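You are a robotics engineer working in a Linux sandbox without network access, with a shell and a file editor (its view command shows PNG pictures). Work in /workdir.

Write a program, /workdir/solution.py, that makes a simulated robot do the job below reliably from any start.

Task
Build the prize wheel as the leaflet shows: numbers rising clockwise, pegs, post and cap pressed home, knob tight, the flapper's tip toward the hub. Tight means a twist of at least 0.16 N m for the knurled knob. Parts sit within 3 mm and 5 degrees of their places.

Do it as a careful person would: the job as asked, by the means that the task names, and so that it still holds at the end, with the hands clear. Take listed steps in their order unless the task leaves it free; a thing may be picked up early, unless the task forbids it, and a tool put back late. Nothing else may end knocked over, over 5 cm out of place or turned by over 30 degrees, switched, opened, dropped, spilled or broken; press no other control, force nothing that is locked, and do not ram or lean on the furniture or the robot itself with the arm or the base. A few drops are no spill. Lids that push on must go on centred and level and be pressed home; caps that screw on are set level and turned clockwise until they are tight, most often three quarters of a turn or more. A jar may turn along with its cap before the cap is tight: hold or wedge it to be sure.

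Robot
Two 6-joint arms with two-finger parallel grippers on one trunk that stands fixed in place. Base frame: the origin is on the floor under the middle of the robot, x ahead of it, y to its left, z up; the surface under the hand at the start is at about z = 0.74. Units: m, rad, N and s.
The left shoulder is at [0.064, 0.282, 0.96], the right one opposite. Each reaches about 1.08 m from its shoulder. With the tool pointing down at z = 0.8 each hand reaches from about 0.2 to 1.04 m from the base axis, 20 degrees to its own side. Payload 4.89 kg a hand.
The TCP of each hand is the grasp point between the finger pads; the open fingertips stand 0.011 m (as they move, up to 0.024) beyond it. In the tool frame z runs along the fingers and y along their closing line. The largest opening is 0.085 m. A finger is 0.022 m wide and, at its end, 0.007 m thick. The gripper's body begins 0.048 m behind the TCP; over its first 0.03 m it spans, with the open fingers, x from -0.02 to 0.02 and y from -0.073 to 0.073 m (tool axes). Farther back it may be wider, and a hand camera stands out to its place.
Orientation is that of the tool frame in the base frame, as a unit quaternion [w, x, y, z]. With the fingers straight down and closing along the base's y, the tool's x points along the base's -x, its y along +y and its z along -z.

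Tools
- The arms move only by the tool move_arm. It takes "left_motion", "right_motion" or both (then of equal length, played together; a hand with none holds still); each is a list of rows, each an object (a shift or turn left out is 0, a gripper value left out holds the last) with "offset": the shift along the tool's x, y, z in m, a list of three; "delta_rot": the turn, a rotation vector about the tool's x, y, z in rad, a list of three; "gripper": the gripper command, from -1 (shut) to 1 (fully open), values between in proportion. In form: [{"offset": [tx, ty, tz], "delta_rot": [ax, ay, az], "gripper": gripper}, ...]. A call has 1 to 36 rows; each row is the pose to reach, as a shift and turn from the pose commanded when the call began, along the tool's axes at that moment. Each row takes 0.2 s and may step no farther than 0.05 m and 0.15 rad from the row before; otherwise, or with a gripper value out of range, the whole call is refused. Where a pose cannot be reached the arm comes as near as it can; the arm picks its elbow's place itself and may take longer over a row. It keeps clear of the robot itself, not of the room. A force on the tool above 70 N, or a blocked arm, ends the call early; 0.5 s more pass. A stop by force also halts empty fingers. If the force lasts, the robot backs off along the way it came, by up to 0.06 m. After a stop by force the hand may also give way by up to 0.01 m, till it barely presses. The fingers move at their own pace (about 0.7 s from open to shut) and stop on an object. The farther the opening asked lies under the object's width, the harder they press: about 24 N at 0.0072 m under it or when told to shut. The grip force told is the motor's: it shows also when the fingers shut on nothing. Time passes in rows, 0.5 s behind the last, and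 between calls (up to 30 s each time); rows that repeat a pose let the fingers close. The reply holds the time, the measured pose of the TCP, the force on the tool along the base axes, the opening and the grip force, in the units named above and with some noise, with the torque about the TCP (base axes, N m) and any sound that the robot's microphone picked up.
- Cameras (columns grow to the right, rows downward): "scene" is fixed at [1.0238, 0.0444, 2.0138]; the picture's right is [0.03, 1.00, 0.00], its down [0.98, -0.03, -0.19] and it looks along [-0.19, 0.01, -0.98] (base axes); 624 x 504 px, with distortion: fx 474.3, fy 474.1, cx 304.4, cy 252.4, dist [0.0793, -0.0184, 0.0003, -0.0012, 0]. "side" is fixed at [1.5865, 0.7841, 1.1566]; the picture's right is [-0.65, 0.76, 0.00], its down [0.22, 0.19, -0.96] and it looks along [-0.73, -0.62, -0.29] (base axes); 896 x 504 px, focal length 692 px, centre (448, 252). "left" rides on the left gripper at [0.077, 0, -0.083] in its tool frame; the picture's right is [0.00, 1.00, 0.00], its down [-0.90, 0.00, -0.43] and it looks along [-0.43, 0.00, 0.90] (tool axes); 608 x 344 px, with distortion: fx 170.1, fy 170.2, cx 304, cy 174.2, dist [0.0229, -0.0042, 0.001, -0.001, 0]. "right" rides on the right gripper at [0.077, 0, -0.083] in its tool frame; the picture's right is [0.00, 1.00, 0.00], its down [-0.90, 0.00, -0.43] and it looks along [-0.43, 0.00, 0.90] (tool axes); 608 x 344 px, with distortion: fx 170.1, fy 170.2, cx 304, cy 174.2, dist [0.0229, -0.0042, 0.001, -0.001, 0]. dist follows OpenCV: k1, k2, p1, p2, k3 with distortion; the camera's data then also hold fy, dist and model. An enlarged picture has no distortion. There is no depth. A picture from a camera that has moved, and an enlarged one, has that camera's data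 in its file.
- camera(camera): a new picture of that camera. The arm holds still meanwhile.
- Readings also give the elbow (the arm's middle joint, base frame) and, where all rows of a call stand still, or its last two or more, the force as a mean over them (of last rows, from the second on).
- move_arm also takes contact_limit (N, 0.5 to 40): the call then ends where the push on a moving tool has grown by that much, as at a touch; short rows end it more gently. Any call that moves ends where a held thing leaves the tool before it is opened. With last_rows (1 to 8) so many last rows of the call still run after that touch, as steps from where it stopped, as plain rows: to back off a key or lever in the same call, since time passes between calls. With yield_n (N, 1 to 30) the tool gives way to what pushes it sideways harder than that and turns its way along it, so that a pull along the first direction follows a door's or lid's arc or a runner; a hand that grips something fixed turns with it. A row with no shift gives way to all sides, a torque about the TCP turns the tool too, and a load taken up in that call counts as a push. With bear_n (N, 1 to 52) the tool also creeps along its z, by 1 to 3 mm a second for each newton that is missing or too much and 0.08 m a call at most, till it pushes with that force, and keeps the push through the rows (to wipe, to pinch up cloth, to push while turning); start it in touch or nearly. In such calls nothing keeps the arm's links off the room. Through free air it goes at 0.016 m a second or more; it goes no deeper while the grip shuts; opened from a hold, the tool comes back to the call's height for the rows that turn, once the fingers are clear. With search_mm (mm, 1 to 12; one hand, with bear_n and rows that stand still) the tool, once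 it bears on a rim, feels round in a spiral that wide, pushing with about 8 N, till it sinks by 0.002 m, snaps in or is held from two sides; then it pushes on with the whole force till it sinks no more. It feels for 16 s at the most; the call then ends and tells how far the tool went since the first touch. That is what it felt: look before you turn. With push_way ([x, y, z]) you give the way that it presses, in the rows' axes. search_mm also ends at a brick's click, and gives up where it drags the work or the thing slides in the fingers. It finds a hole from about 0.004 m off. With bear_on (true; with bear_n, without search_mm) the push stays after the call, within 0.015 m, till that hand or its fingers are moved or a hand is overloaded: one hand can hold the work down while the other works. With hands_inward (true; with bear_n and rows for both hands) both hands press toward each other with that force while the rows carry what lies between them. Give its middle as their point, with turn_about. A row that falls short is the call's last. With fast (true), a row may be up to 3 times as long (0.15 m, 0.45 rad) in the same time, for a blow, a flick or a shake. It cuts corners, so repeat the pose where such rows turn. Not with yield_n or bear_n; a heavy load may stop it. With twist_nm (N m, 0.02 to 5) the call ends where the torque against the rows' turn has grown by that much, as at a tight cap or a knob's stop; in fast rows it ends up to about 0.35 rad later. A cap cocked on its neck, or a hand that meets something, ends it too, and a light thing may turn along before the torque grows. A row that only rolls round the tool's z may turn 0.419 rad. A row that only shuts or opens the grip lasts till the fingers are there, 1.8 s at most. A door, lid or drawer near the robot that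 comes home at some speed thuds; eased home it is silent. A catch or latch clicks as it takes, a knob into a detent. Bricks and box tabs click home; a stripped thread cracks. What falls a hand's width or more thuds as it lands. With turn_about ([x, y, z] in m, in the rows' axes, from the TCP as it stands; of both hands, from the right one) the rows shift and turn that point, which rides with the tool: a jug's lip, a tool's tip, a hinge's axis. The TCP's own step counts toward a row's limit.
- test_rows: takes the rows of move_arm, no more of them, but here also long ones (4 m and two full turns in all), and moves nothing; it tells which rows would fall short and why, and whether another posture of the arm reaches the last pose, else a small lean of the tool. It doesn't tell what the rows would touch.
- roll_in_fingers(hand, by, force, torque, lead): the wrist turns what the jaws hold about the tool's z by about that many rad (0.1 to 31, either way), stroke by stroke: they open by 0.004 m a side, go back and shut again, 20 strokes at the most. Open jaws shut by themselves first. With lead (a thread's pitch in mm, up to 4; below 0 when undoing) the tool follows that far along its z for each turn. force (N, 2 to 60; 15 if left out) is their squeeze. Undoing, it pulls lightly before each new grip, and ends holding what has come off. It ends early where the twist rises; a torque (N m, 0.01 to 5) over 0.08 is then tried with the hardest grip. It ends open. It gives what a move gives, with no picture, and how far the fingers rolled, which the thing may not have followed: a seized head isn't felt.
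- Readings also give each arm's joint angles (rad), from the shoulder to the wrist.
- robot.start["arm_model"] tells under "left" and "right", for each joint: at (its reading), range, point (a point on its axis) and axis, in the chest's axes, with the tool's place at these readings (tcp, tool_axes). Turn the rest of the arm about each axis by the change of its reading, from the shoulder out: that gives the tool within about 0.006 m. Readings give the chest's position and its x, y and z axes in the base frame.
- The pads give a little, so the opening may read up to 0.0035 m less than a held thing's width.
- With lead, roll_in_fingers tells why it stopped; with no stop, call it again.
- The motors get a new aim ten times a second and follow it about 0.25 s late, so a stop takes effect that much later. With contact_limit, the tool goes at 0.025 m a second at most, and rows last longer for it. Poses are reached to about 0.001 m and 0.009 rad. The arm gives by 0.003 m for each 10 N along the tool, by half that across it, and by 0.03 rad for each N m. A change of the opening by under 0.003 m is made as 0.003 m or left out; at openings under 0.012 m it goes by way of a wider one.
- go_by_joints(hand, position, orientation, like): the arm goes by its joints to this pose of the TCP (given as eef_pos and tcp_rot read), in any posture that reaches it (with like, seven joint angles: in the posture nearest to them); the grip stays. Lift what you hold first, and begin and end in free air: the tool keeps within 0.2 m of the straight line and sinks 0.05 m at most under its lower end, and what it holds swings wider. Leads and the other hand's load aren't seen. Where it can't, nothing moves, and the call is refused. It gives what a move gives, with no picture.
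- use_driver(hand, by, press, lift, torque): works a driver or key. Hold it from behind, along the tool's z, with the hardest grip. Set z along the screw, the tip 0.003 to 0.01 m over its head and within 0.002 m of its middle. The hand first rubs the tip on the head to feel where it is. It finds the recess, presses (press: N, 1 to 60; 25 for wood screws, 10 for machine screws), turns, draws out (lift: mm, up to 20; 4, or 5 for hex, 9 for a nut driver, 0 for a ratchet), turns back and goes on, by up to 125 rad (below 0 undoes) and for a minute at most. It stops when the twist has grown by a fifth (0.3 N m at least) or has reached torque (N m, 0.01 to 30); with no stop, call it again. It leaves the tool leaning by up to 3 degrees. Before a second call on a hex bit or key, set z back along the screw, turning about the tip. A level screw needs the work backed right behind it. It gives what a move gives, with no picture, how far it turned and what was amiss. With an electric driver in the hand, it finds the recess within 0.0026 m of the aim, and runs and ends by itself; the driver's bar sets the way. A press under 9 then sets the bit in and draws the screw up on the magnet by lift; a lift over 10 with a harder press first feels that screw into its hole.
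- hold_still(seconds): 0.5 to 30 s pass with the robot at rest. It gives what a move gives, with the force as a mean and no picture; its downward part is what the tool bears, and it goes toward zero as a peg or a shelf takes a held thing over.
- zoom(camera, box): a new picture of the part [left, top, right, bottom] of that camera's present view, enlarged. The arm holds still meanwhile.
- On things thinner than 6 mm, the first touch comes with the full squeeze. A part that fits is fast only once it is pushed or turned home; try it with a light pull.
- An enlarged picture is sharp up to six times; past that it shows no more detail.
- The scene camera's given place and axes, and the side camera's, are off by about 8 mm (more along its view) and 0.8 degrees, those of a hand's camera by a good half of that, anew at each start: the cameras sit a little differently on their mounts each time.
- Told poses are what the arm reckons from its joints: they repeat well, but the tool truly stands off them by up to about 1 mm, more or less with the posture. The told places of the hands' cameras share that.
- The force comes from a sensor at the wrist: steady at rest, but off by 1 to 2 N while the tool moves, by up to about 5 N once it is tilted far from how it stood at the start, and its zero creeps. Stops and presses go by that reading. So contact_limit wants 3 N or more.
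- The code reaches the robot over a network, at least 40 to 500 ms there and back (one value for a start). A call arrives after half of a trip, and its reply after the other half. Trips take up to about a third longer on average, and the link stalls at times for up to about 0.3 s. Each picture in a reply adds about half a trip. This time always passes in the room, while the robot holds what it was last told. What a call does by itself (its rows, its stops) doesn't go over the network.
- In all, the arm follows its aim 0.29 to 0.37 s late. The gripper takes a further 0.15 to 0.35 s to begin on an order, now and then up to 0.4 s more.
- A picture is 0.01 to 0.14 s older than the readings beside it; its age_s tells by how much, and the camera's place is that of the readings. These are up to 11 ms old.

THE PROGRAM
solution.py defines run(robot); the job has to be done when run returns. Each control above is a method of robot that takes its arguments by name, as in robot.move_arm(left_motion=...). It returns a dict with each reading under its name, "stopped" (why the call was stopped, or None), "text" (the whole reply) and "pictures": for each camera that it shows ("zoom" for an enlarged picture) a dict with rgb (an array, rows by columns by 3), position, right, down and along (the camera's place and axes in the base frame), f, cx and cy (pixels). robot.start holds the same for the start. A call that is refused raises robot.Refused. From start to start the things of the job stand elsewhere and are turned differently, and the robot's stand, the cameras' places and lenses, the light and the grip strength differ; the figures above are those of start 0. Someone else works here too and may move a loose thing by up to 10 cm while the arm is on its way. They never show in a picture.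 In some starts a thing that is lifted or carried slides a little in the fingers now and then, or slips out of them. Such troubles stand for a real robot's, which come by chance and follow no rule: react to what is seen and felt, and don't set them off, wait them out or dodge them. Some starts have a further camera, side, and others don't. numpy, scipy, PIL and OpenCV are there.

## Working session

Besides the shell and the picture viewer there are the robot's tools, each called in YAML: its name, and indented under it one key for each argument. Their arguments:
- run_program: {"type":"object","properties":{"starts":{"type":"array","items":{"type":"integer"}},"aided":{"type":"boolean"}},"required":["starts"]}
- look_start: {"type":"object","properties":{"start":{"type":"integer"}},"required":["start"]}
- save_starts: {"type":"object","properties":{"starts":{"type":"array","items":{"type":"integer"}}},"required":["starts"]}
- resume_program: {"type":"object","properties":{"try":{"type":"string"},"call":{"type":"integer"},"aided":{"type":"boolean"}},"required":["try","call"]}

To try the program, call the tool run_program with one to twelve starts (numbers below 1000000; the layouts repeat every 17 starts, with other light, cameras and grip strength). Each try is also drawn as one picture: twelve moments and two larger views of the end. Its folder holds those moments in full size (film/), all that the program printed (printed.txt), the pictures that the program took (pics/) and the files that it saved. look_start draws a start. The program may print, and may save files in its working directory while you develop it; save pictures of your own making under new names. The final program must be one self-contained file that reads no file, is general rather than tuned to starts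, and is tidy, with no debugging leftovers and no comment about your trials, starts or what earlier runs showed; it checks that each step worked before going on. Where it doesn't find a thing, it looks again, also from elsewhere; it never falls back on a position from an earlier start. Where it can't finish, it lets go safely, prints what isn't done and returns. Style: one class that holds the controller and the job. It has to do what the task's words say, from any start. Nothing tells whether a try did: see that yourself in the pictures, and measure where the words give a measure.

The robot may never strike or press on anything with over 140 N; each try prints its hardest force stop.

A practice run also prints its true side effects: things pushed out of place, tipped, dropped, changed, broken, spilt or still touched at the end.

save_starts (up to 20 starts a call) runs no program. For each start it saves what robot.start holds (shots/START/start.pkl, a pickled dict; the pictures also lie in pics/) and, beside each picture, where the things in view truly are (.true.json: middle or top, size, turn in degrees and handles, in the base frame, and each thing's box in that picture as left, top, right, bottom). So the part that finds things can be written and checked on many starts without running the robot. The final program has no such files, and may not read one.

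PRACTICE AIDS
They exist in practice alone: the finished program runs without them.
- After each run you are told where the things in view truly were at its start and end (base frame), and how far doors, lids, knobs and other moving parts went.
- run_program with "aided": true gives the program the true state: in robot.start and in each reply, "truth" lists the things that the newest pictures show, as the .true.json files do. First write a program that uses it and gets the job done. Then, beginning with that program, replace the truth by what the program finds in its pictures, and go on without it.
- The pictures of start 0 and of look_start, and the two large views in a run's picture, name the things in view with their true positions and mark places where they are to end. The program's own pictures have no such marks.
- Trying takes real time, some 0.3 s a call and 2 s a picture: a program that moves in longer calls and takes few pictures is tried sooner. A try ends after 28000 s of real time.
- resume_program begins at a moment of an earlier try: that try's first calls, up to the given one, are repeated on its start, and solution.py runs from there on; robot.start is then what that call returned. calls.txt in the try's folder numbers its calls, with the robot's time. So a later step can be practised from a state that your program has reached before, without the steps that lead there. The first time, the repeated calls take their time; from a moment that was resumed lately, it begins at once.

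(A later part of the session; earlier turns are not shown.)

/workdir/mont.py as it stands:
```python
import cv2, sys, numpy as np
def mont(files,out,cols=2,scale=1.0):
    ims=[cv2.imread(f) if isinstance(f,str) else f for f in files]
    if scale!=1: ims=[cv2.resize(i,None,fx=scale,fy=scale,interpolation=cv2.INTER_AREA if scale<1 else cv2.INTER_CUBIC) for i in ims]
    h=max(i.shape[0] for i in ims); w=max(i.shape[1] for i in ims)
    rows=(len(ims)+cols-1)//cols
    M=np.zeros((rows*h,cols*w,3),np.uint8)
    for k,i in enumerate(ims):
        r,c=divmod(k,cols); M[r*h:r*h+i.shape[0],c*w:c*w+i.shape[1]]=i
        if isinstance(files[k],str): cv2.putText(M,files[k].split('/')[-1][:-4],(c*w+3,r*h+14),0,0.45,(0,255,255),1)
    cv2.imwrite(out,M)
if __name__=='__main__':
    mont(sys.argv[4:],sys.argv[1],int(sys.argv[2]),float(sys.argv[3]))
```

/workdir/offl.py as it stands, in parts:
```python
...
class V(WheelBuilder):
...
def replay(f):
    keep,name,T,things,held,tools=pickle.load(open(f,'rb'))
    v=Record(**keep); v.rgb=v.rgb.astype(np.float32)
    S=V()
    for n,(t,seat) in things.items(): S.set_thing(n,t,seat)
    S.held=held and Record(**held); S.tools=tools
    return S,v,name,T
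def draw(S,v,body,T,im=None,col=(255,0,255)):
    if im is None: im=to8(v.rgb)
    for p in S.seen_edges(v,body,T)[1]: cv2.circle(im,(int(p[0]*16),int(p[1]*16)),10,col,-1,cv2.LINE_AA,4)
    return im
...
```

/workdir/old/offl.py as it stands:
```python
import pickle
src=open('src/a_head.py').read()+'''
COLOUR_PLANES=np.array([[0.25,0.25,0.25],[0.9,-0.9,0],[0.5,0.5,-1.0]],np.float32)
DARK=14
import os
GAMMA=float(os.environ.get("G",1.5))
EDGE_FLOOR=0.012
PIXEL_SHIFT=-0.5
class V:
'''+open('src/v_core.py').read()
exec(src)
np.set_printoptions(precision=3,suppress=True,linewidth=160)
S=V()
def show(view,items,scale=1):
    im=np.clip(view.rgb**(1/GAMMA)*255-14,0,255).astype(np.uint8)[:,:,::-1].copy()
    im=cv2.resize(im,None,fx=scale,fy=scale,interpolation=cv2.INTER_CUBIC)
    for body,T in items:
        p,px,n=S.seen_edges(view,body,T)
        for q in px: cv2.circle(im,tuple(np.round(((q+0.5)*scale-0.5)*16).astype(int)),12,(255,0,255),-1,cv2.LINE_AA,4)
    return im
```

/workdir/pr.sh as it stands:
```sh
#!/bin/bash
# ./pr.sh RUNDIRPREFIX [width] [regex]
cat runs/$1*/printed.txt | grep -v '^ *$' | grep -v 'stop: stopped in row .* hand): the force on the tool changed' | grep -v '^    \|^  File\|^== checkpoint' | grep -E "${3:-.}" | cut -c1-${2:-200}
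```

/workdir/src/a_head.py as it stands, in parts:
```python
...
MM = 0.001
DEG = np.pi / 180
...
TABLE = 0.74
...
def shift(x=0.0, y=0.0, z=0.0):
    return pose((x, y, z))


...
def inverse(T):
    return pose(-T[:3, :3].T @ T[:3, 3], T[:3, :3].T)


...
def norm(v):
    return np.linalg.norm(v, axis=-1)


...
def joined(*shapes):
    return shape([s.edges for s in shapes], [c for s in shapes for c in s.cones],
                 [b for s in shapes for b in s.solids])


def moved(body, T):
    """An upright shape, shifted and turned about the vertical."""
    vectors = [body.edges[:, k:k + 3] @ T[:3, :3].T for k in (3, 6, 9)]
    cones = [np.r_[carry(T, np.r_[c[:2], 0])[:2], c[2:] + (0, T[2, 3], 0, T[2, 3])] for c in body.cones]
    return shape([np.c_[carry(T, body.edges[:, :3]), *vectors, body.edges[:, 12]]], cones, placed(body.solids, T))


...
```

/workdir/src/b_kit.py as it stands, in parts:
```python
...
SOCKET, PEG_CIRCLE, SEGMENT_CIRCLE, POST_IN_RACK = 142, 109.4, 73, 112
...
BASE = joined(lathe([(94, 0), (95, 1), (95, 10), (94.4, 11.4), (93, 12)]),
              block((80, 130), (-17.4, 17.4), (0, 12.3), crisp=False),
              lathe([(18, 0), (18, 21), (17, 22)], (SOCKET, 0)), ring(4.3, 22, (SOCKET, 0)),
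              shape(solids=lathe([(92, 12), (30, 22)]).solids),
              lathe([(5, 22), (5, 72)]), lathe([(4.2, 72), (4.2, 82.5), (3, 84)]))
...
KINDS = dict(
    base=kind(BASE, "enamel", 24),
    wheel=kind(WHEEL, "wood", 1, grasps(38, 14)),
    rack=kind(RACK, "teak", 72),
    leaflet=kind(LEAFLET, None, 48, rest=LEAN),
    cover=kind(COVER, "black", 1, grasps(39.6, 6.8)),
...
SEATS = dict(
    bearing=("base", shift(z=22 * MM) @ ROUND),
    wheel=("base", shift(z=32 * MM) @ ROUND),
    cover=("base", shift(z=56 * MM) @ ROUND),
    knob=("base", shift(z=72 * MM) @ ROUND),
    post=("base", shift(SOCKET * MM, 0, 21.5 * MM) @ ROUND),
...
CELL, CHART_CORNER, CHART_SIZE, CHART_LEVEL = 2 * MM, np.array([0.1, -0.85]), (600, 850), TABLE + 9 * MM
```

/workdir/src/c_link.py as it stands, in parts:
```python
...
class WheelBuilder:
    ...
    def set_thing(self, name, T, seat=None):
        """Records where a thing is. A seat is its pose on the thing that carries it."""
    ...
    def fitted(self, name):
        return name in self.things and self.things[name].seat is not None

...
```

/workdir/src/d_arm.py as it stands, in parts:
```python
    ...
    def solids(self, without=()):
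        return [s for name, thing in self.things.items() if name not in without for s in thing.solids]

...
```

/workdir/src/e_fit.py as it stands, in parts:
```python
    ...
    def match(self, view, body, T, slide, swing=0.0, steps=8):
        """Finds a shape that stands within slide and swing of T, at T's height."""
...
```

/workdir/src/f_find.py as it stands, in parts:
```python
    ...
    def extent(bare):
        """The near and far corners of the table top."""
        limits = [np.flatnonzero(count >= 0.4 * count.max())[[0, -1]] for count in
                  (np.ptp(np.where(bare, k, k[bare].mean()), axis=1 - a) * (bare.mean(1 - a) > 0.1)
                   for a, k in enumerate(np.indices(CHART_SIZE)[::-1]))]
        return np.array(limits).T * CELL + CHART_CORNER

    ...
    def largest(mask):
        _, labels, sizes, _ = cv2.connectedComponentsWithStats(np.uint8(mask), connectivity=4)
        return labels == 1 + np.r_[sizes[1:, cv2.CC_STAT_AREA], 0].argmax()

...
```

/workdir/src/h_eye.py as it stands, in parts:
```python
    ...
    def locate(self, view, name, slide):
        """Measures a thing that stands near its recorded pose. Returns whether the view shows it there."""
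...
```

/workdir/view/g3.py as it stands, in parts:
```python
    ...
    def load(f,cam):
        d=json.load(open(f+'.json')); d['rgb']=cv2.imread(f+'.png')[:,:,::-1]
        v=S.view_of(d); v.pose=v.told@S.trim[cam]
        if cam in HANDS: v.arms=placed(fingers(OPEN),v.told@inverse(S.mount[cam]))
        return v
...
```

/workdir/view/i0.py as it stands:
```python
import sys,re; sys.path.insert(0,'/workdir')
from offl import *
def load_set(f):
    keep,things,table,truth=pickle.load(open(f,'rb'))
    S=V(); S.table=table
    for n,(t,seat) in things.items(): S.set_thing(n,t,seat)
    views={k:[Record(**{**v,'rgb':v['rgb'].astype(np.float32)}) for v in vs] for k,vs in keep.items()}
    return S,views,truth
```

```bash
cd /workdir && cat > view/k1.py <<'E'
from i0 import *
keep=pickle.load(open('view/bare.pkl','rb'))
def un(p): return np.unpackbits(p)[:np.prod(CHART_SIZE)].reshape(CHART_SIZE)
S=V()
for run,(a,b,base) in keep.items():
    bare,flat=un(a)>0,un(b)
    out=[]
    for k in (1,9,13,17,25):
        f=cv2.morphologyEx(flat,cv2.MORPH_OPEN,np.ones((k,k),np.uint8))
        L=S.extent(S.largest(f))
        out.append('%.2f %.2f|%.2f %.2f'%(L[0,0]-base[0],L[1,0]-L[0,0],L[0,1],L[1,1]-L[0,1]))
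    print(run,'   '.join(out))
E
python3 view/k1.py
```

```text
020_start21 -0.49 0.89|-0.71 1.19   -0.43 0.84|-0.71 1.19   -0.43 0.84|-0.71 1.19   -0.43 0.84|-0.71 1.19   -0.43 0.83|-0.71 1.18
020_start22 -0.43 0.83|-0.61 1.18   -0.43 0.83|-0.61 1.18   -0.43 0.83|-0.61 1.18   -0.43 0.83|-0.61 1.18   -0.43 0.83|-0.61 1.18
020_start23 -0.54 0.94|-0.71 1.19   -0.43 0.83|-0.71 1.19   -0.43 0.83|-0.71 1.19   -0.43 0.83|-0.71 1.19   -0.43 0.83|-0.71 1.19
020_start24 -0.43 0.84|-0.68 1.20   -0.43 0.84|-0.68 1.20   -0.43 0.84|-0.66 1.19   -0.43 0.84|-0.66 1.19   -0.43 0.84|-0.66 1.19
027_start25 -0.47 0.88|-0.71 1.18   -0.43 0.84|-0.71 1.18   -0.43 0.84|-0.71 1.18   -0.43 0.84|-0.71 1.18   -0.43 0.84|-0.71 1.18
027_start26 -0.50 0.90|-0.72 1.19   -0.43 0.83|-0.72 1.19   -0.43 0.83|-0.72 1.19   -0.43 0.83|-0.71 1.18   -0.43 0.83|-0.71 1.18
027_start27 -0.43 0.84|-0.61 1.19   -0.43 0.84|-0.61 1.19   -0.43 0.84|-0.61 1.19   -0.43 0.84|-0.61 1.19   -0.43 0.84|-0.61 1.19
027_start28 -0.43 0.84|-0.72 1.19   -0.43 0.84|-0.72 1.19   -0.43 0.84|-0.72 1.19   -0.43 0.84|-0.72 1.19   -0.43 0.84|-0.72 1.19
028_start29 -0.43 0.84|-0.66 1.19   -0.43 0.84|-0.66 1.19   -0.43 0.84|-0.66 1.18   -0.43 0.84|-0.66 1.18   -0.39 0.80|-0.66 1.18
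028_start30 -0.43 0.83|-0.61 1.18   -0.43 0.83|-0.61 1.18   -0.43 0.83|-0.61 1.18   -0.43 0.83|-0.61 1.18   -0.39 0.80|-0.61 0.37
028_start43 -0.49 0.90|-0.71 1.18   -0.49 0.90|-0.71 1.18   -0.49 0.89|-0.71 1.18   -0.43 0.84|-0.71 1.18   -0.43 0.83|-0.71 1.18
028_start45 -0.56 0.96|-0.73 1.21   -0.56 0.96|-0.72 1.19   -0.43 0.84|-0.72 1.19   -0.43 0.84|-0.71 1.19   -0.43 0.84|-0.71 1.19
029_start31 -0.43 0.84|-0.67 1.19   -0.43 0.84|-0.67 1.19   -0.43 0.84|-0.66 1.19   -0.43 0.84|-0.66 1.19   -0.43 0.84|-0.66 1.19
029_start32 -0.43 0.83|-0.78 1.20   -0.43 0.83|-0.77 1.19   -0.43 0.83|-0.76 1.18   -0.43 0.83|-0.76 1.18   -0.43 0.83|-0.77 1.19
029_start33 -0.43 0.84|-0.72 1.19   -0.43 0.84|-0.72 1.19   -0.43 0.84|-0.72 1.19   -0.43 0.84|-0.72 1.19   -0.43 0.84|-0.72 1.19
029_start60 -0.53 0.94|-0.73 1.21   -0.43 0.84|-0.73 1.21   -0.43 0.84|-0.72 1.19   -0.43 0.84|-0.72 1.19   -0.43 0.84|-0.72 1.19
030_start71 -0.43 0.84|-0.61 1.18   -0.43 0.84|-0.61 1.18   -0.43 0.84|-0.61 1.18   -0.43 0.84|-0.61 1.18   -0.43 0.84|-0.61 1.18
030_start74 -0.47 0.87|-0.71 1.18   -0.47 0.87|-0.71 1.18   -0.47 0.87|-0.71 1.18   -0.44 0.84|-0.71 1.18   -0.44 0.84|-0.71 1.18
030_start77 -0.52 0.92|-0.72 1.20   -0.52 0.93|-0.71 1.19   -0.52 0.93|-0.71 1.19   -0.43 0.84|-0.71 1.18   -0.43 0.84|-0.71 1.19
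030_start80 -0.43 0.84|-0.66 1.19   -0.43 0.84|-0.66 1.19   -0.43 0.84|-0.66 1.19   -0.43 0.84|-0.66 1.19   -0.43 0.84|-0.66 1.19
032_start0 -0.43 0.84|-0.61 1.19   -0.43 0.84|-0.61 1.19   -0.43 0.84|-0.61 1.18   -0.43 0.84|-0.61 1.18   -0.43 0.84|-0.61 1.18
032_start1 -0.41 0.84|-0.62 1.19   -0.41 0.84|-0.62 1.19   -0.41 0.84|-0.62 1.19   -0.41 0.84|-0.62 1.18   -0.34 0.77|-0.62 1.18
032_start2 -0.57 0.98|-0.72 1.20   -0.57 0.98|-0.71 1.19   -0.57 0.98|-0.71 1.19   -0.57 0.98|-0.71 1.19   -0.43 0.84|-0.71 1.19
032_start3 -0.43 0.84|-0.62 1.19   -0.43 0.84|-0.61 1.19   -0.43 0.84|-0.61 1.19   -0.43 0.84|-0.61 1.19   -0.43 0.84|-0.61 1.19
```

```bash
cd /workdir && cat > view/k1.py <<'E'
from i0 import *
keep=pickle.load(open('view/bare.pkl','rb'))
def un(p): return np.unpackbits(p)[:np.prod(CHART_SIZE)].reshape(CHART_SIZE)
S=V()
def extent(bare,q):
    limits = [np.flatnonzero(bare.sum(a) >= q * bare.sum(a).max())[[0, -1]] for a in (1,0)]
    return np.array(limits).T * CELL + CHART_CORNER
for run,(a,b,base) in keep.items():
    bare,flat=un(a)>0,un(b)
    out=[]
    for k,q in ((1,0.3),(1,0.45),(1,0.6),(13,0.3),(13,0.45)):
        f=cv2.morphologyEx(flat,cv2.MORPH_OPEN,np.ones((k,k),np.uint8))
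        L=extent(S.largest(f),q)
        out.append('%.2f %.2f|%.2f %.2f'%(L[0,0]-base[0],L[1,0]-L[0,0],L[0,1],L[1,1]-L[0,1]))
    print(run,'   '.join(out))
E
python3 view/k1.py
```

```text
020_start21 -0.43 0.83|-0.71 1.18   -0.43 0.83|-0.71 1.18   -0.33 0.73|-0.71 1.18   -0.43 0.83|-0.71 1.18   -0.43 0.83|-0.71 1.18
020_start22 -0.43 0.83|-0.61 1.18   -0.42 0.83|-0.61 1.18   -0.31 0.72|-0.61 1.18   -0.43 0.83|-0.61 1.18   -0.37 0.78|-0.61 1.18
020_start23 -0.46 0.86|-0.71 1.18   -0.43 0.83|-0.70 1.17   -0.40 0.80|-0.63 1.10   -0.43 0.83|-0.71 1.19   -0.43 0.83|-0.71 1.18
020_start24 -0.43 0.84|-0.66 1.19   -0.43 0.83|-0.66 1.18   -0.37 0.78|-0.66 1.18   -0.43 0.84|-0.66 1.19   -0.43 0.83|-0.66 1.18
027_start25 -0.43 0.84|-0.71 1.18   -0.43 0.83|-0.71 1.18   -0.32 0.73|-0.71 1.18   -0.43 0.84|-0.71 1.18   -0.43 0.83|-0.71 1.18
027_start26 -0.50 0.90|-0.71 1.18   -0.43 0.83|-0.71 1.18   -0.39 0.80|-0.71 1.18   -0.43 0.83|-0.71 1.18   -0.43 0.83|-0.71 1.18
027_start27 -0.43 0.84|-0.61 1.19   -0.43 0.83|-0.61 1.18   -0.41 0.81|-0.61 1.18   -0.43 0.84|-0.61 1.19   -0.43 0.83|-0.61 1.18
027_start28 -0.43 0.84|-0.72 1.19   -0.43 0.83|-0.71 1.18   -0.40 0.81|-0.71 1.18   -0.43 0.83|-0.72 1.19   -0.43 0.83|-0.71 1.18
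028_start29 -0.43 0.84|-0.66 1.18   -0.36 0.76|-0.66 1.18   -0.13 0.54|-0.66 1.18   -0.40 0.81|-0.66 1.18   -0.33 0.74|-0.66 1.18
028_start30 -0.43 0.83|-0.61 1.18   -0.42 0.82|-0.58 1.16   -0.26 0.66|-0.55 1.13   -0.43 0.83|-0.61 1.18   -0.41 0.82|-0.58 1.16
028_start43 -0.43 0.84|-0.71 1.18   -0.43 0.83|-0.71 1.18   -0.33 0.74|-0.71 1.18   -0.43 0.83|-0.71 1.18   -0.43 0.83|-0.71 1.18
028_start45 -0.43 0.84|-0.71 1.19   -0.43 0.84|-0.71 1.18   -0.35 0.76|-0.71 1.18   -0.43 0.84|-0.71 1.19   -0.43 0.84|-0.71 1.18
029_start31 -0.43 0.83|-0.66 1.18   -0.43 0.83|-0.66 1.18   -0.35 0.76|-0.66 1.18   -0.43 0.83|-0.66 1.18   -0.43 0.83|-0.66 1.18
029_start32 -0.43 0.83|-0.78 1.20   -0.43 0.83|-0.76 1.18   -0.37 0.77|-0.76 1.18   -0.43 0.83|-0.76 1.18   -0.43 0.83|-0.76 1.18
029_start33 -0.43 0.84|-0.72 1.18   -0.43 0.84|-0.72 1.18   -0.39 0.80|-0.71 1.18   -0.43 0.84|-0.72 1.19   -0.43 0.83|-0.72 1.18
029_start60 -0.43 0.84|-0.73 1.20   -0.43 0.84|-0.71 1.18   -0.38 0.79|-0.71 1.18   -0.43 0.84|-0.71 1.19   -0.43 0.83|-0.71 1.18
030_start71 -0.43 0.84|-0.61 1.18   -0.43 0.83|-0.61 1.18   -0.32 0.72|-0.61 1.18   -0.43 0.83|-0.61 1.18   -0.43 0.83|-0.61 1.18
030_start74 -0.43 0.84|-0.71 1.18   -0.43 0.83|-0.71 1.18   -0.31 0.71|-0.71 1.18   -0.43 0.84|-0.71 1.18   -0.43 0.83|-0.71 1.18
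030_start77 -0.47 0.88|-0.72 1.20   -0.43 0.83|-0.71 1.19   -0.32 0.72|-0.71 1.18   -0.43 0.83|-0.71 1.19   -0.43 0.83|-0.71 1.18
030_start80 -0.43 0.84|-0.66 1.18   -0.43 0.83|-0.66 1.18   -0.36 0.77|-0.66 1.18   -0.43 0.83|-0.66 1.18   -0.43 0.83|-0.66 1.18
032_start0 -0.43 0.83|-0.61 1.18   -0.43 0.83|-0.61 1.18   -0.13 0.53|-0.61 1.18   -0.43 0.83|-0.61 1.18   -0.43 0.83|-0.61 1.18
032_start1 -0.41 0.83|-0.62 1.19   -0.41 0.83|-0.62 1.19   -0.40 0.76|-0.62 1.18   -0.41 0.83|-0.62 1.19   -0.40 0.83|-0.62 1.18
032_start2 -0.43 0.84|-0.71 1.19   -0.43 0.83|-0.71 1.18   -0.17 0.57|-0.71 1.18   -0.43 0.84|-0.71 1.19   -0.43 0.83|-0.71 1.18
032_start3 -0.43 0.84|-0.61 1.19   -0.43 0.83|-0.61 1.19   -0.34 0.75|-0.61 1.18   -0.43 0.84|-0.61 1.19   -0.43 0.83|-0.61 1.18
```

```bash
cd /workdir && sed -i 's/((1,0.3),(1,0.45),(1,0.6),(13,0.3),(13,0.45))/((9,0.3),(11,0.3),(9,0.35),(11,0.25))/' view/k1.py && python3 view/k1.py | awk '{print $1,$2,$6,$10,$14}' | column -t
```

```text
bash: column: command not found
```

```bash
cd /workdir && python3 view/k1.py | awk '{print $2,$5,$8,$11}' | sort | uniq -c
```

```text
      1 -0.40 -0.40 -0.38 -0.43
      1 -0.41 -0.41 -0.41 -0.41
      1 -0.43 -0.43 -0.41 -0.43
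     21 -0.43 -0.43 -0.43 -0.43
```

```bash
cd /workdir && cat > view/k2.py <<'E'
from i0 import *
for f in sorted(glob.glob('runs/02[0789]*/v*locate_post.pkl')+glob.glob('runs/032*/v*locate_post.pkl')):
    S,v,name,T=replay(f)
    if not S.fitted('flapper') or not S.fitted('post'): continue
    post=S.things['post'].T.copy()
    sock=(S.things['base'].T@shift(SOCKET*MM))[:2,3]
    S.sorts=lambda n:[KINDS[n]]
    S.notes=[]
    S.locate(v,'flapper',4*MM)
    F,sup=S.notes[-1][3],S.notes[-1][2]
    tilt=np.arccos(-S.tools[S.held.hand][2,2])/DEG if S.held else -1
    print(f[5:22],'tilt %2.0f'%tilt,'post-rec',(T-post)[:2,3]/MM,'flap-post',(F-T)[:3,3]/MM,'sup %.2f'%sup,' flap-sock',(F[:2,3]-sock)/MM)
E
python3 view/k2.py
```

```text
020_start21/v080_ tilt 12 post-rec [-0.348  0.125] flap-post [ 0.53   0.179 34.811] sup 0.65  flap-sock [1.314 0.451]
020_start22/v085_ tilt  0 post-rec [-0.038 -1.026] flap-post [-0.034 -0.824 34.883] sup 0.84  flap-sock [-0.331 -1.019]
020_start23/v102_ tilt  0 post-rec [0.592 0.643] flap-post [-0.343 -0.062 35.124] sup 0.82  flap-sock [ 2.635 -0.288]
027_start25/v160_ tilt  0 post-rec [0.183 1.125] flap-post [-0.047 -0.215 35.016] sup 0.85  flap-sock [0.679 0.376]
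027_start27/v171_ tilt  0 post-rec [ 0.087 -0.111] flap-post [-0.123 -0.208 35.151] sup 0.80  flap-sock [ 0.475 -0.027]
027_start28/v180_ tilt  0 post-rec [0.102 0.206] flap-post [ 0.003 -0.352 35.025] sup 0.84  flap-sock [0.643 0.558]
028_start29/v173_ tilt  0 post-rec [-0.104  0.753] flap-post [ 0.19  -0.547 35.207] sup 0.83  flap-sock [ 0.147 -0.247]
028_start30/v170_ tilt  0 post-rec [-0.234  0.077] flap-post [ 0.369 -0.186 35.086] sup 0.82  flap-sock [0.92  0.196]
028_start45/v200_ tilt  0 post-rec [-0.086  0.023] flap-post [ 0.006 -0.41  35.067] sup 0.87  flap-sock [-0.183  0.033]
029_start31/v172_ tilt  0 post-rec [0.024 1.19 ] flap-post [-0.236 -0.221 35.291] sup 0.78  flap-sock [-0.358 -0.167]
029_start32/v163_ tilt  0 post-rec [0.122 0.023] flap-post [ 0.02  -0.383 35.003] sup 0.87  flap-sock [0.574 0.125]
029_start33/v173_ tilt 12 post-rec [0.358 0.018] flap-post [ 0.19   0.358 34.88 ] sup 0.87  flap-sock [0.519 0.781]
032_start0/v071_l tilt 45 post-rec [-1.607 -2.534] flap-post [ 0.108  1.37  35.001] sup 0.55  flap-sock [-1.51   5.049]
032_start0/v074_l tilt 46 post-rec [-1.733 -3.469] flap-post [ 0.564  2.193 35.034] sup 0.51  flap-sock [-1.18   4.937]
032_start0/v084_l tilt -1 post-rec [-2.465 -3.025] flap-post [ 1.096 -1.245 34.943] sup 0.47  flap-sock [-1.432  1.942]
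032_start3/v082_l tilt 45 post-rec [-0.211  0.11 ] flap-post [ 0.363 -0.414 34.762] sup 0.79  flap-sock [0.076 0.528]
```

```bash
cd /workdir && ./pr.sh 032_start0 220 | tail -60; python3 mont.py view/m.png 2 1.0 runs/032_start0/v071_l*.jpg runs/032_start0/v074_l*.jpg runs/032_start0/v084_l*.jpg runs/032_start3/v082_l*.jpg
```

```text
[845 1145s] pressed cap 36 False [  0.19   0.05  -0.77 -11.89 -13.36   1.77] [-4.1  1.3 35.6]
[850 1150s] locate base 0.9463 (740.2 -39.6 -0.3 h89.8 t0.0) v118
[851 1150s] inspect cap 0.9796 (740.1 102.9 67.2 h89.8 t0.9) v119 [ -2.68  -1.9    0.89 -13.79   5.53  -0.  ]
Setback: the cap doesn't go home.
[853 1155s] work base 0.9202 (740.2 -39.3 -0.3 h89.8 t0.0)
[854 1155s] locate leaflet 0.9029 (511.4 -19.0 -0.0 h-0.0 t61.0) v120
[866 1172s] locate base 0.9256 (740.3 -39.7 -0.3 h89.6 t0.0) v121
[867 1172s] inspect cap 0.9783 (740.2 103.1 67.3 h89.6 t0.5) v122 [-2.33 -1.51  0.93 -7.2   5.57 -0.  ]
[870 1176s] touched cap [-0.01  0.75  0.07 -3.39 -2.92 -4.72] [-0.1  1.2  1.7]
[872 1179s] pressed cap 12 False [ 0.39  0.75 -0.13 -2.31 -5.53 -4.72] [-1.9  1.9 11.8]
[874 1182s] pressed cap 20 False [ 0.59  0.65 -0.43 -3.86 -9.23 -2.88] [-1.7  2.2 19.4]
[876 1190s] pressed cap 24 False [  0.89   0.55  -0.53  -0.94 -12.62  -2.88] [-0.5  2.3 24.6]
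[878 1199s] pressed cap 30 False [  1.09   0.85  -0.73  -3.55 -13.68  -4.72] [-1.8  0.5 29.8]
[880 1208s] pressed cap 36 False [  1.39   0.85  -0.83  -1.71 -14.45  -4.72] [-3.4  1.2 36.1]
[885 1213s] locate base 0.9324 (739.9 -39.8 -0.3 h89.6 t0.0) v123
[886 1213s] inspect cap 1 (740.2 102.9 67.0 h89.6 t0.3) v124 [-2.5  -1.92  0.68 -4.29  1.05  0.  ]
Setback: the cap doesn't go home.
[888 1218s] work base 0.9361 (740.2 -39.4 -0.3 h89.6 t0.0)
[889 1218s] locate leaflet 0.8935 (511.4 -19.0 -0.0 h-0.0 t61.0) v125
[901 1235s] locate base 0.9668 (740.0 -39.3 -0.1 h89.6 t0.0) v126
[902 1235s] inspect cap 0.9815 (740.3 102.7 66.5 h89.6 t0.4) v127 [-3.1  -1.88 -0.06  4.65 -4.34 -0.  ]
[904 1238s] touched cap [ 0.06  0.14 -0.54 -5.7  -2.75  1.93] [0.1 0.7 1.4]
[906 1241s] pressed cap 12 False [ 0.16  0.14 -0.84 -5.44 -4.73 -0.05] [-2.5  1.9 12.3]
[908 1244s] pressed cap 20 False [ 0.06  0.34 -0.94 -6.92 -8.95 -0.05] [-1.9  2.2 19.1]
[910 1253s] pressed cap 24 False [ 0.56  0.54 -0.94 -6.92 -8.95 -0.05] [-2.5  2.6 23.4]
[912 1262s] pressed cap 30 False [  1.06   1.04  -0.94  -8.65 -11.19  -2.04] [-2.   0.3 30.4]
[914 1270s] pressed cap 36 False [  1.36   1.14  -1.04  -8.14 -15.15  -0.05] [-1.   1.2 34.9]
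[919 1276s] locate base 0.8662 (739.9 -39.2 0.0 h87.3 t0.0) v128
[920 1276s] inspect cap 0.5085 (742.7 103.6 68.3 h87.3 t2.0) v129 [ -2.47   1.47   1.7    6.45 -33.79   0.  ]
[922 1278s] locate base 0.9239 (739.9 -39.2 -0.1 h89.5 t0.0) v130
[923 1278s] inspect cap 0.9815 (739.4 103.2 67.2 h89.5 t0.4) v131 [-2.82 -0.81  0.72  2.75 -5.74 -0.  ]
Setback: the cap doesn't go home.
[925 1282s] work base 0.9217 (740.1 -39.4 -0.1 h89.5 t0.0)
[926 1282s] locate leaflet 0.9057 (511.4 -19.0 -0.0 h-0.0 t61.0) v132
[938 1299s] locate base 0.8195 (740.2 -39.5 -0.1 h89.8 t0.0) v133
[939 1299s] inspect cap 0.8298 (740.3 102.6 66.3 h89.8 t1.2) v134 [ -3.08  -2.29  -0.15  12.06 -17.92   0.  ]
[941 1302s] touched cap [ 0.06 -0.18 -0.06  3.65 -4.77 -0.72] [0.  0.2 1.6]
[943 1305s] pressed cap 12 False [ 0.16 -0.08 -0.26  4.86 -6.36 -0.72] [-2.3 -0.9 12.3]
[945 1308s] pressed cap 20 False [ 0.26  0.12 -0.36  4.49 -9.16 -0.72] [-3.2 -2.  19.3]
[947 1317s] pressed cap 24 False [  0.36   0.12  -0.36   6.92 -12.34  -0.72] [-1.2  0.1 22.1]
[949 1326s] pressed cap 30 False [  0.66   0.32  -0.36   7.76 -16.74  -0.72] [-0.7 -1.  28.3]
[951 1335s] pressed cap 36 False [  0.86   0.42  -0.46   7.76 -16.74  -0.72] [-1.6 -1.5 33.2]
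[956 1340s] locate base 0.8544 (740.0 -39.5 -0.1 h89.8 t0.0) v135
[957 1340s] inspect cap 0.9815 (740.3 102.3 66.8 h89.8 t0.2) v136 [-3.38 -2.32  0.3   0.59 -2.78 -0.  ]
Setback: the cap doesn't go home.
[959 1345s] work base 0.9342 (740.3 -39.3 -0.1 h89.8 t0.0)
[960 1345s] locate leaflet 0.8957 (511.4 -19.0 -0.0 h-0.0 t61.0) v137
[972 1363s] locate base 0.929 (739.9 -39.7 -0.1 h89.6 t0.0) v138
[973 1363s] inspect cap 0.963 (740.3 102.5 66.3 h89.6 t0.6) v139 [-3.03 -1.81 -0.18  8.92 -6.35  0.  ]
[976 1367s] touched cap [ 0.08  0.17 -0.21 -6.21  1.22 -1.41] [-0.5 -1.1  1.7]
[978 1370s] pressed cap 12 False [-0.02  0.37 -0.41 -1.22 -6.21 -1.41] [-2.5 -0.4 13.1]
[980 1373s] pressed cap 20 False [ 0.08  0.57 -0.61  1.01 -7.94 -3.39] [-3.5 -0.9 20.1]
[982 1382s] pressed cap 24 False [  0.28   0.97  -0.71  -0.72 -10.17  -3.39] [-2.2 -1.1 23.1]
[984 1391s] pressed cap 30 False [  0.38   1.17  -0.81   1.52 -11.9   -1.41] [-1.7  0.4 30.3]
[986 1400s] pressed cap 36 False [  0.38   1.47  -0.91   2.28 -17.85  -1.41] [-0.5  0.4 34.5]
[991 1405s] locate base 0.9293 (739.6 -39.7 -0.1 h89.6 t0.0) v140
[992 1405s] inspect cap 0.963 (740.0 102.4 66.5 h89.6 t0.4) v141 [-3.11 -1.94 -0.02  3.81 -5.78 -0.  ]
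Setback: the cap doesn't go home.
Not done: cap.
real 1959 s, 993 calls
```

View /workdir/view/m.png

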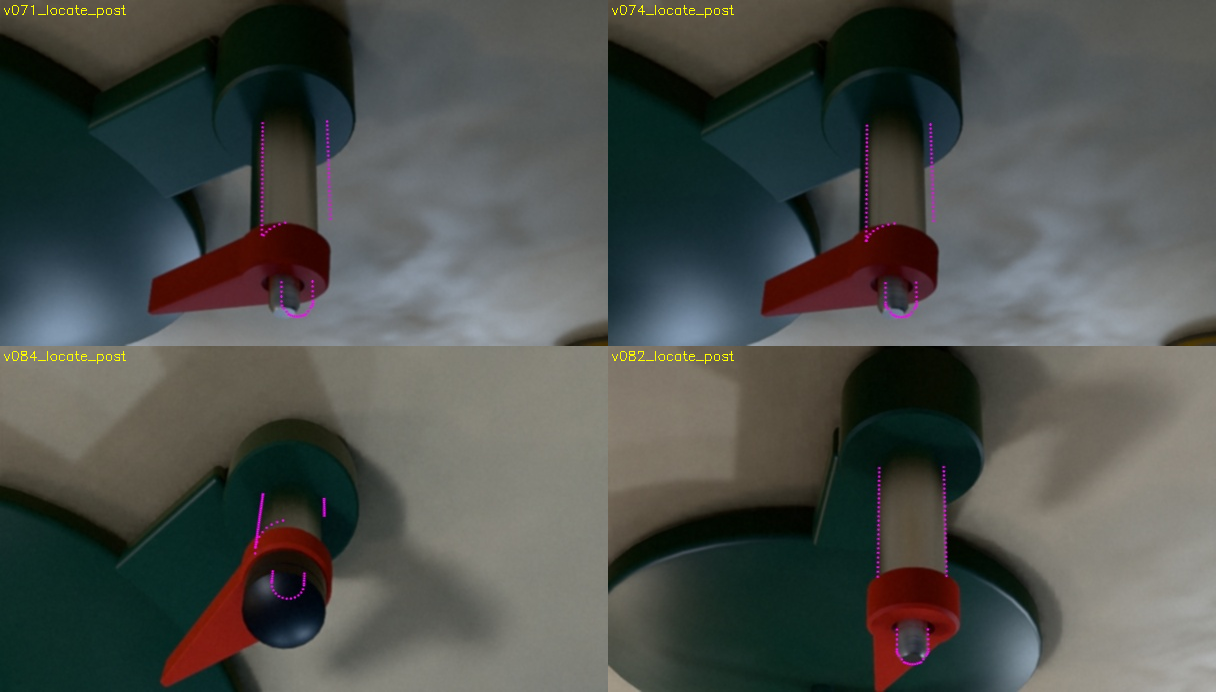

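```bash
cd /workdir && cat > view/k3.py <<'E'
from i0 import *
ims=[]
for f in sorted(glob.glob('runs/02[0789]*/v*locate_post.pkl')+glob.glob('runs/032*/v*locate_post.pkl')):
    S,v,name,T=replay(f)
    if not S.fitted('post'): continue
    seat=SEATS['post'][1][0]
    base=S.things['base'].T
    S.set_thing('post',base@seat,seat)
    riders=[p for p in ('post','flapper') if S.fitted(p)]
    body=joined(BASE,*[moved(KINDS[p].body,inverse(base)@S.things[p].T) for p in riders])
    v.screens=S.solids(['base',*riders])
    B,sup=S.match(v,body,base,4*MM,0.1)
    sock=(B@shift(SOCKET*MM))[:2,3]
    tilt=np.arccos(-S.tools[S.held.hand][2,2])/DEG if S.held else -1
    print(f[5:22],len(riders),'tilt %2.0f'%tilt,'sup %.2f'%sup,'joint-nominal',(sock-(base@seat)[:2,3])/MM,'postfit-joint',(T[:2,3]-sock)/MM, 'dz %.2f'%((B[2,3]-TABLE)/MM))
    if tilt>20 or norm(T[:2,3]-sock)>0.8*MM:
        im=draw(S,v,body,B); cv2.putText(im,f[5:22],(5,20),0,0.6,(0,255,255),1); ims.append(cv2.resize(im,None,fx=0.75,fy=0.75,interpolation=cv2.INTER_AREA))
ims=ims[:12]
while len(ims)%3: ims.append(0*ims[0])
cv2.imwrite('view/m.png',np.vstack([np.hstack(ims[k:k+3]) for k in range(0,len(ims),3)]))
E
python3 view/k3.py
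```

```text
020_start21/v074_ 1 tilt 12 sup 0.85 joint-nominal [1.138 0.041] postfit-joint [-0.006  0.106] dz -0.14
020_start21/v080_ 2 tilt 12 sup 0.68 joint-nominal [0.925 0.207] postfit-joint [-0.141  0.065] dz -0.07
020_start22/v079_ 1 tilt 12 sup 0.85 joint-nominal [-0.257  0.742] postfit-joint [-0.003  0.089] dz -0.08
020_start22/v085_ 2 tilt  0 sup 0.74 joint-nominal [-0.366 -0.728] postfit-joint [0.069 0.533] dz -0.05
020_start23/v096_ 1 tilt  0 sup 0.81 joint-nominal [ 2.418 -0.241] postfit-joint [-0.031 -0.628] dz -0.25
020_start23/v102_ 2 tilt  0 sup 0.74 joint-nominal [ 2.985 -0.393] postfit-joint [-0.007  0.168] dz -0.35
027_start25/v151_ 1 tilt  0 sup 0.76 joint-nominal [0.679 0.006] postfit-joint [-0.018 -0.117] dz -0.14
027_start25/v154_ 1 tilt  0 sup 0.77 joint-nominal [ 0.503 -0.273] postfit-joint [ 0.041 -0.262] dz -0.06
027_start25/v160_ 2 tilt  0 sup 0.76 joint-nominal [0.735 0.358] postfit-joint [-0.009  0.233] dz -0.11
027_start27/v160_ 1 tilt  0 sup 0.81 joint-nominal [0.525 0.164] postfit-joint [-0.014  0.128] dz 0.06
027_start27/v171_ 2 tilt  0 sup 0.76 joint-nominal [ 0.644 -0.144] postfit-joint [-0.045  0.324] dz -0.02
027_start28/v174_ 1 tilt  0 sup 0.85 joint-nominal [0.543 0.57 ] postfit-joint [-0.006  0.134] dz -0.12
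027_start28/v180_ 2 tilt  0 sup 0.77 joint-nominal [0.718 0.595] postfit-joint [-0.078  0.315] dz -0.15
028_start29/v167_ 1 tilt  0 sup 0.85 joint-nominal [0.095 0.208] postfit-joint [-0.034 -0.662] dz -0.41
028_start29/v173_ 2 tilt  0 sup 0.74 joint-nominal [0.022 0.143] postfit-joint [-0.066  0.157] dz -0.35
028_start30/v164_ 1 tilt  0 sup 0.88 joint-nominal [0.807 0.176] postfit-joint [-0.021  0.13 ] dz 0.02
028_start30/v170_ 2 tilt  0 sup 0.78 joint-nominal [0.797 0.034] postfit-joint [-0.246  0.349] dz -0.04
028_start45/v194_ 1 tilt  0 sup 0.82 joint-nominal [-0.081  0.274] postfit-joint [-0.023  0.146] dz 0.05
028_start45/v200_ 2 tilt  0 sup 0.76 joint-nominal [-0.096  0.039] postfit-joint [-0.093  0.403] dz 0.04
029_start31/v166_ 1 tilt  0 sup 0.83 joint-nominal [-0.139 -0.935] postfit-joint [-0.007 -0.201] dz -0.14
029_start31/v172_ 2 tilt  0 sup 0.78 joint-nominal [-0.207 -0.073] postfit-joint [0.085 0.126] dz -0.01
029_start32/v157_ 1 tilt  0 sup 0.88 joint-nominal [0.44  0.401] postfit-joint [-0.008  0.084] dz -0.10
029_start32/v163_ 2 tilt  0 sup 0.78 joint-nominal [0.62  0.067] postfit-joint [-0.066  0.441] dz -0.13
029_start33/v167_ 1 tilt  0 sup 0.90 joint-nominal [-0.045  0.238] postfit-joint [0.016 0.167] dz -0.08
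029_start33/v173_ 2 tilt 12 sup 0.76 joint-nominal [0.433 0.371] postfit-joint [-0.104  0.052] dz -0.05
032_start0/v049_l 1 tilt  0 sup 0.79 joint-nominal [-0.066  5.597] postfit-joint [ 0.035 -0.797] dz -0.32
032_start0/v052_l 1 tilt  0 sup 0.80 joint-nominal [-0.104  6.041] postfit-joint [-0.007  0.17 ] dz -0.21
032_start0/v071_l 2 tilt 45 sup 0.70 joint-nominal [-1.879  0.562] postfit-joint [0.261 3.116] dz -0.29
032_start0/v074_l 2 tilt 46 sup 0.68 joint-nominal [-1.684  0.649] postfit-joint [-0.06   2.095] dz -0.39
032_start0/v084_l 2 tilt -1 sup 0.79 joint-nominal [-0.123  0.079] postfit-joint [-2.405  3.108] dz -0.52
032_start3/v061_l 1 tilt 12 sup 0.89 joint-nominal [-0.095  0.73 ] postfit-joint [-0.006  0.1  ] dz -0.36
032_start3/v082_l 2 tilt 45 sup 0.82 joint-nominal [-0.083  0.371] postfit-joint [-0.203  0.571] dz -0.45
```

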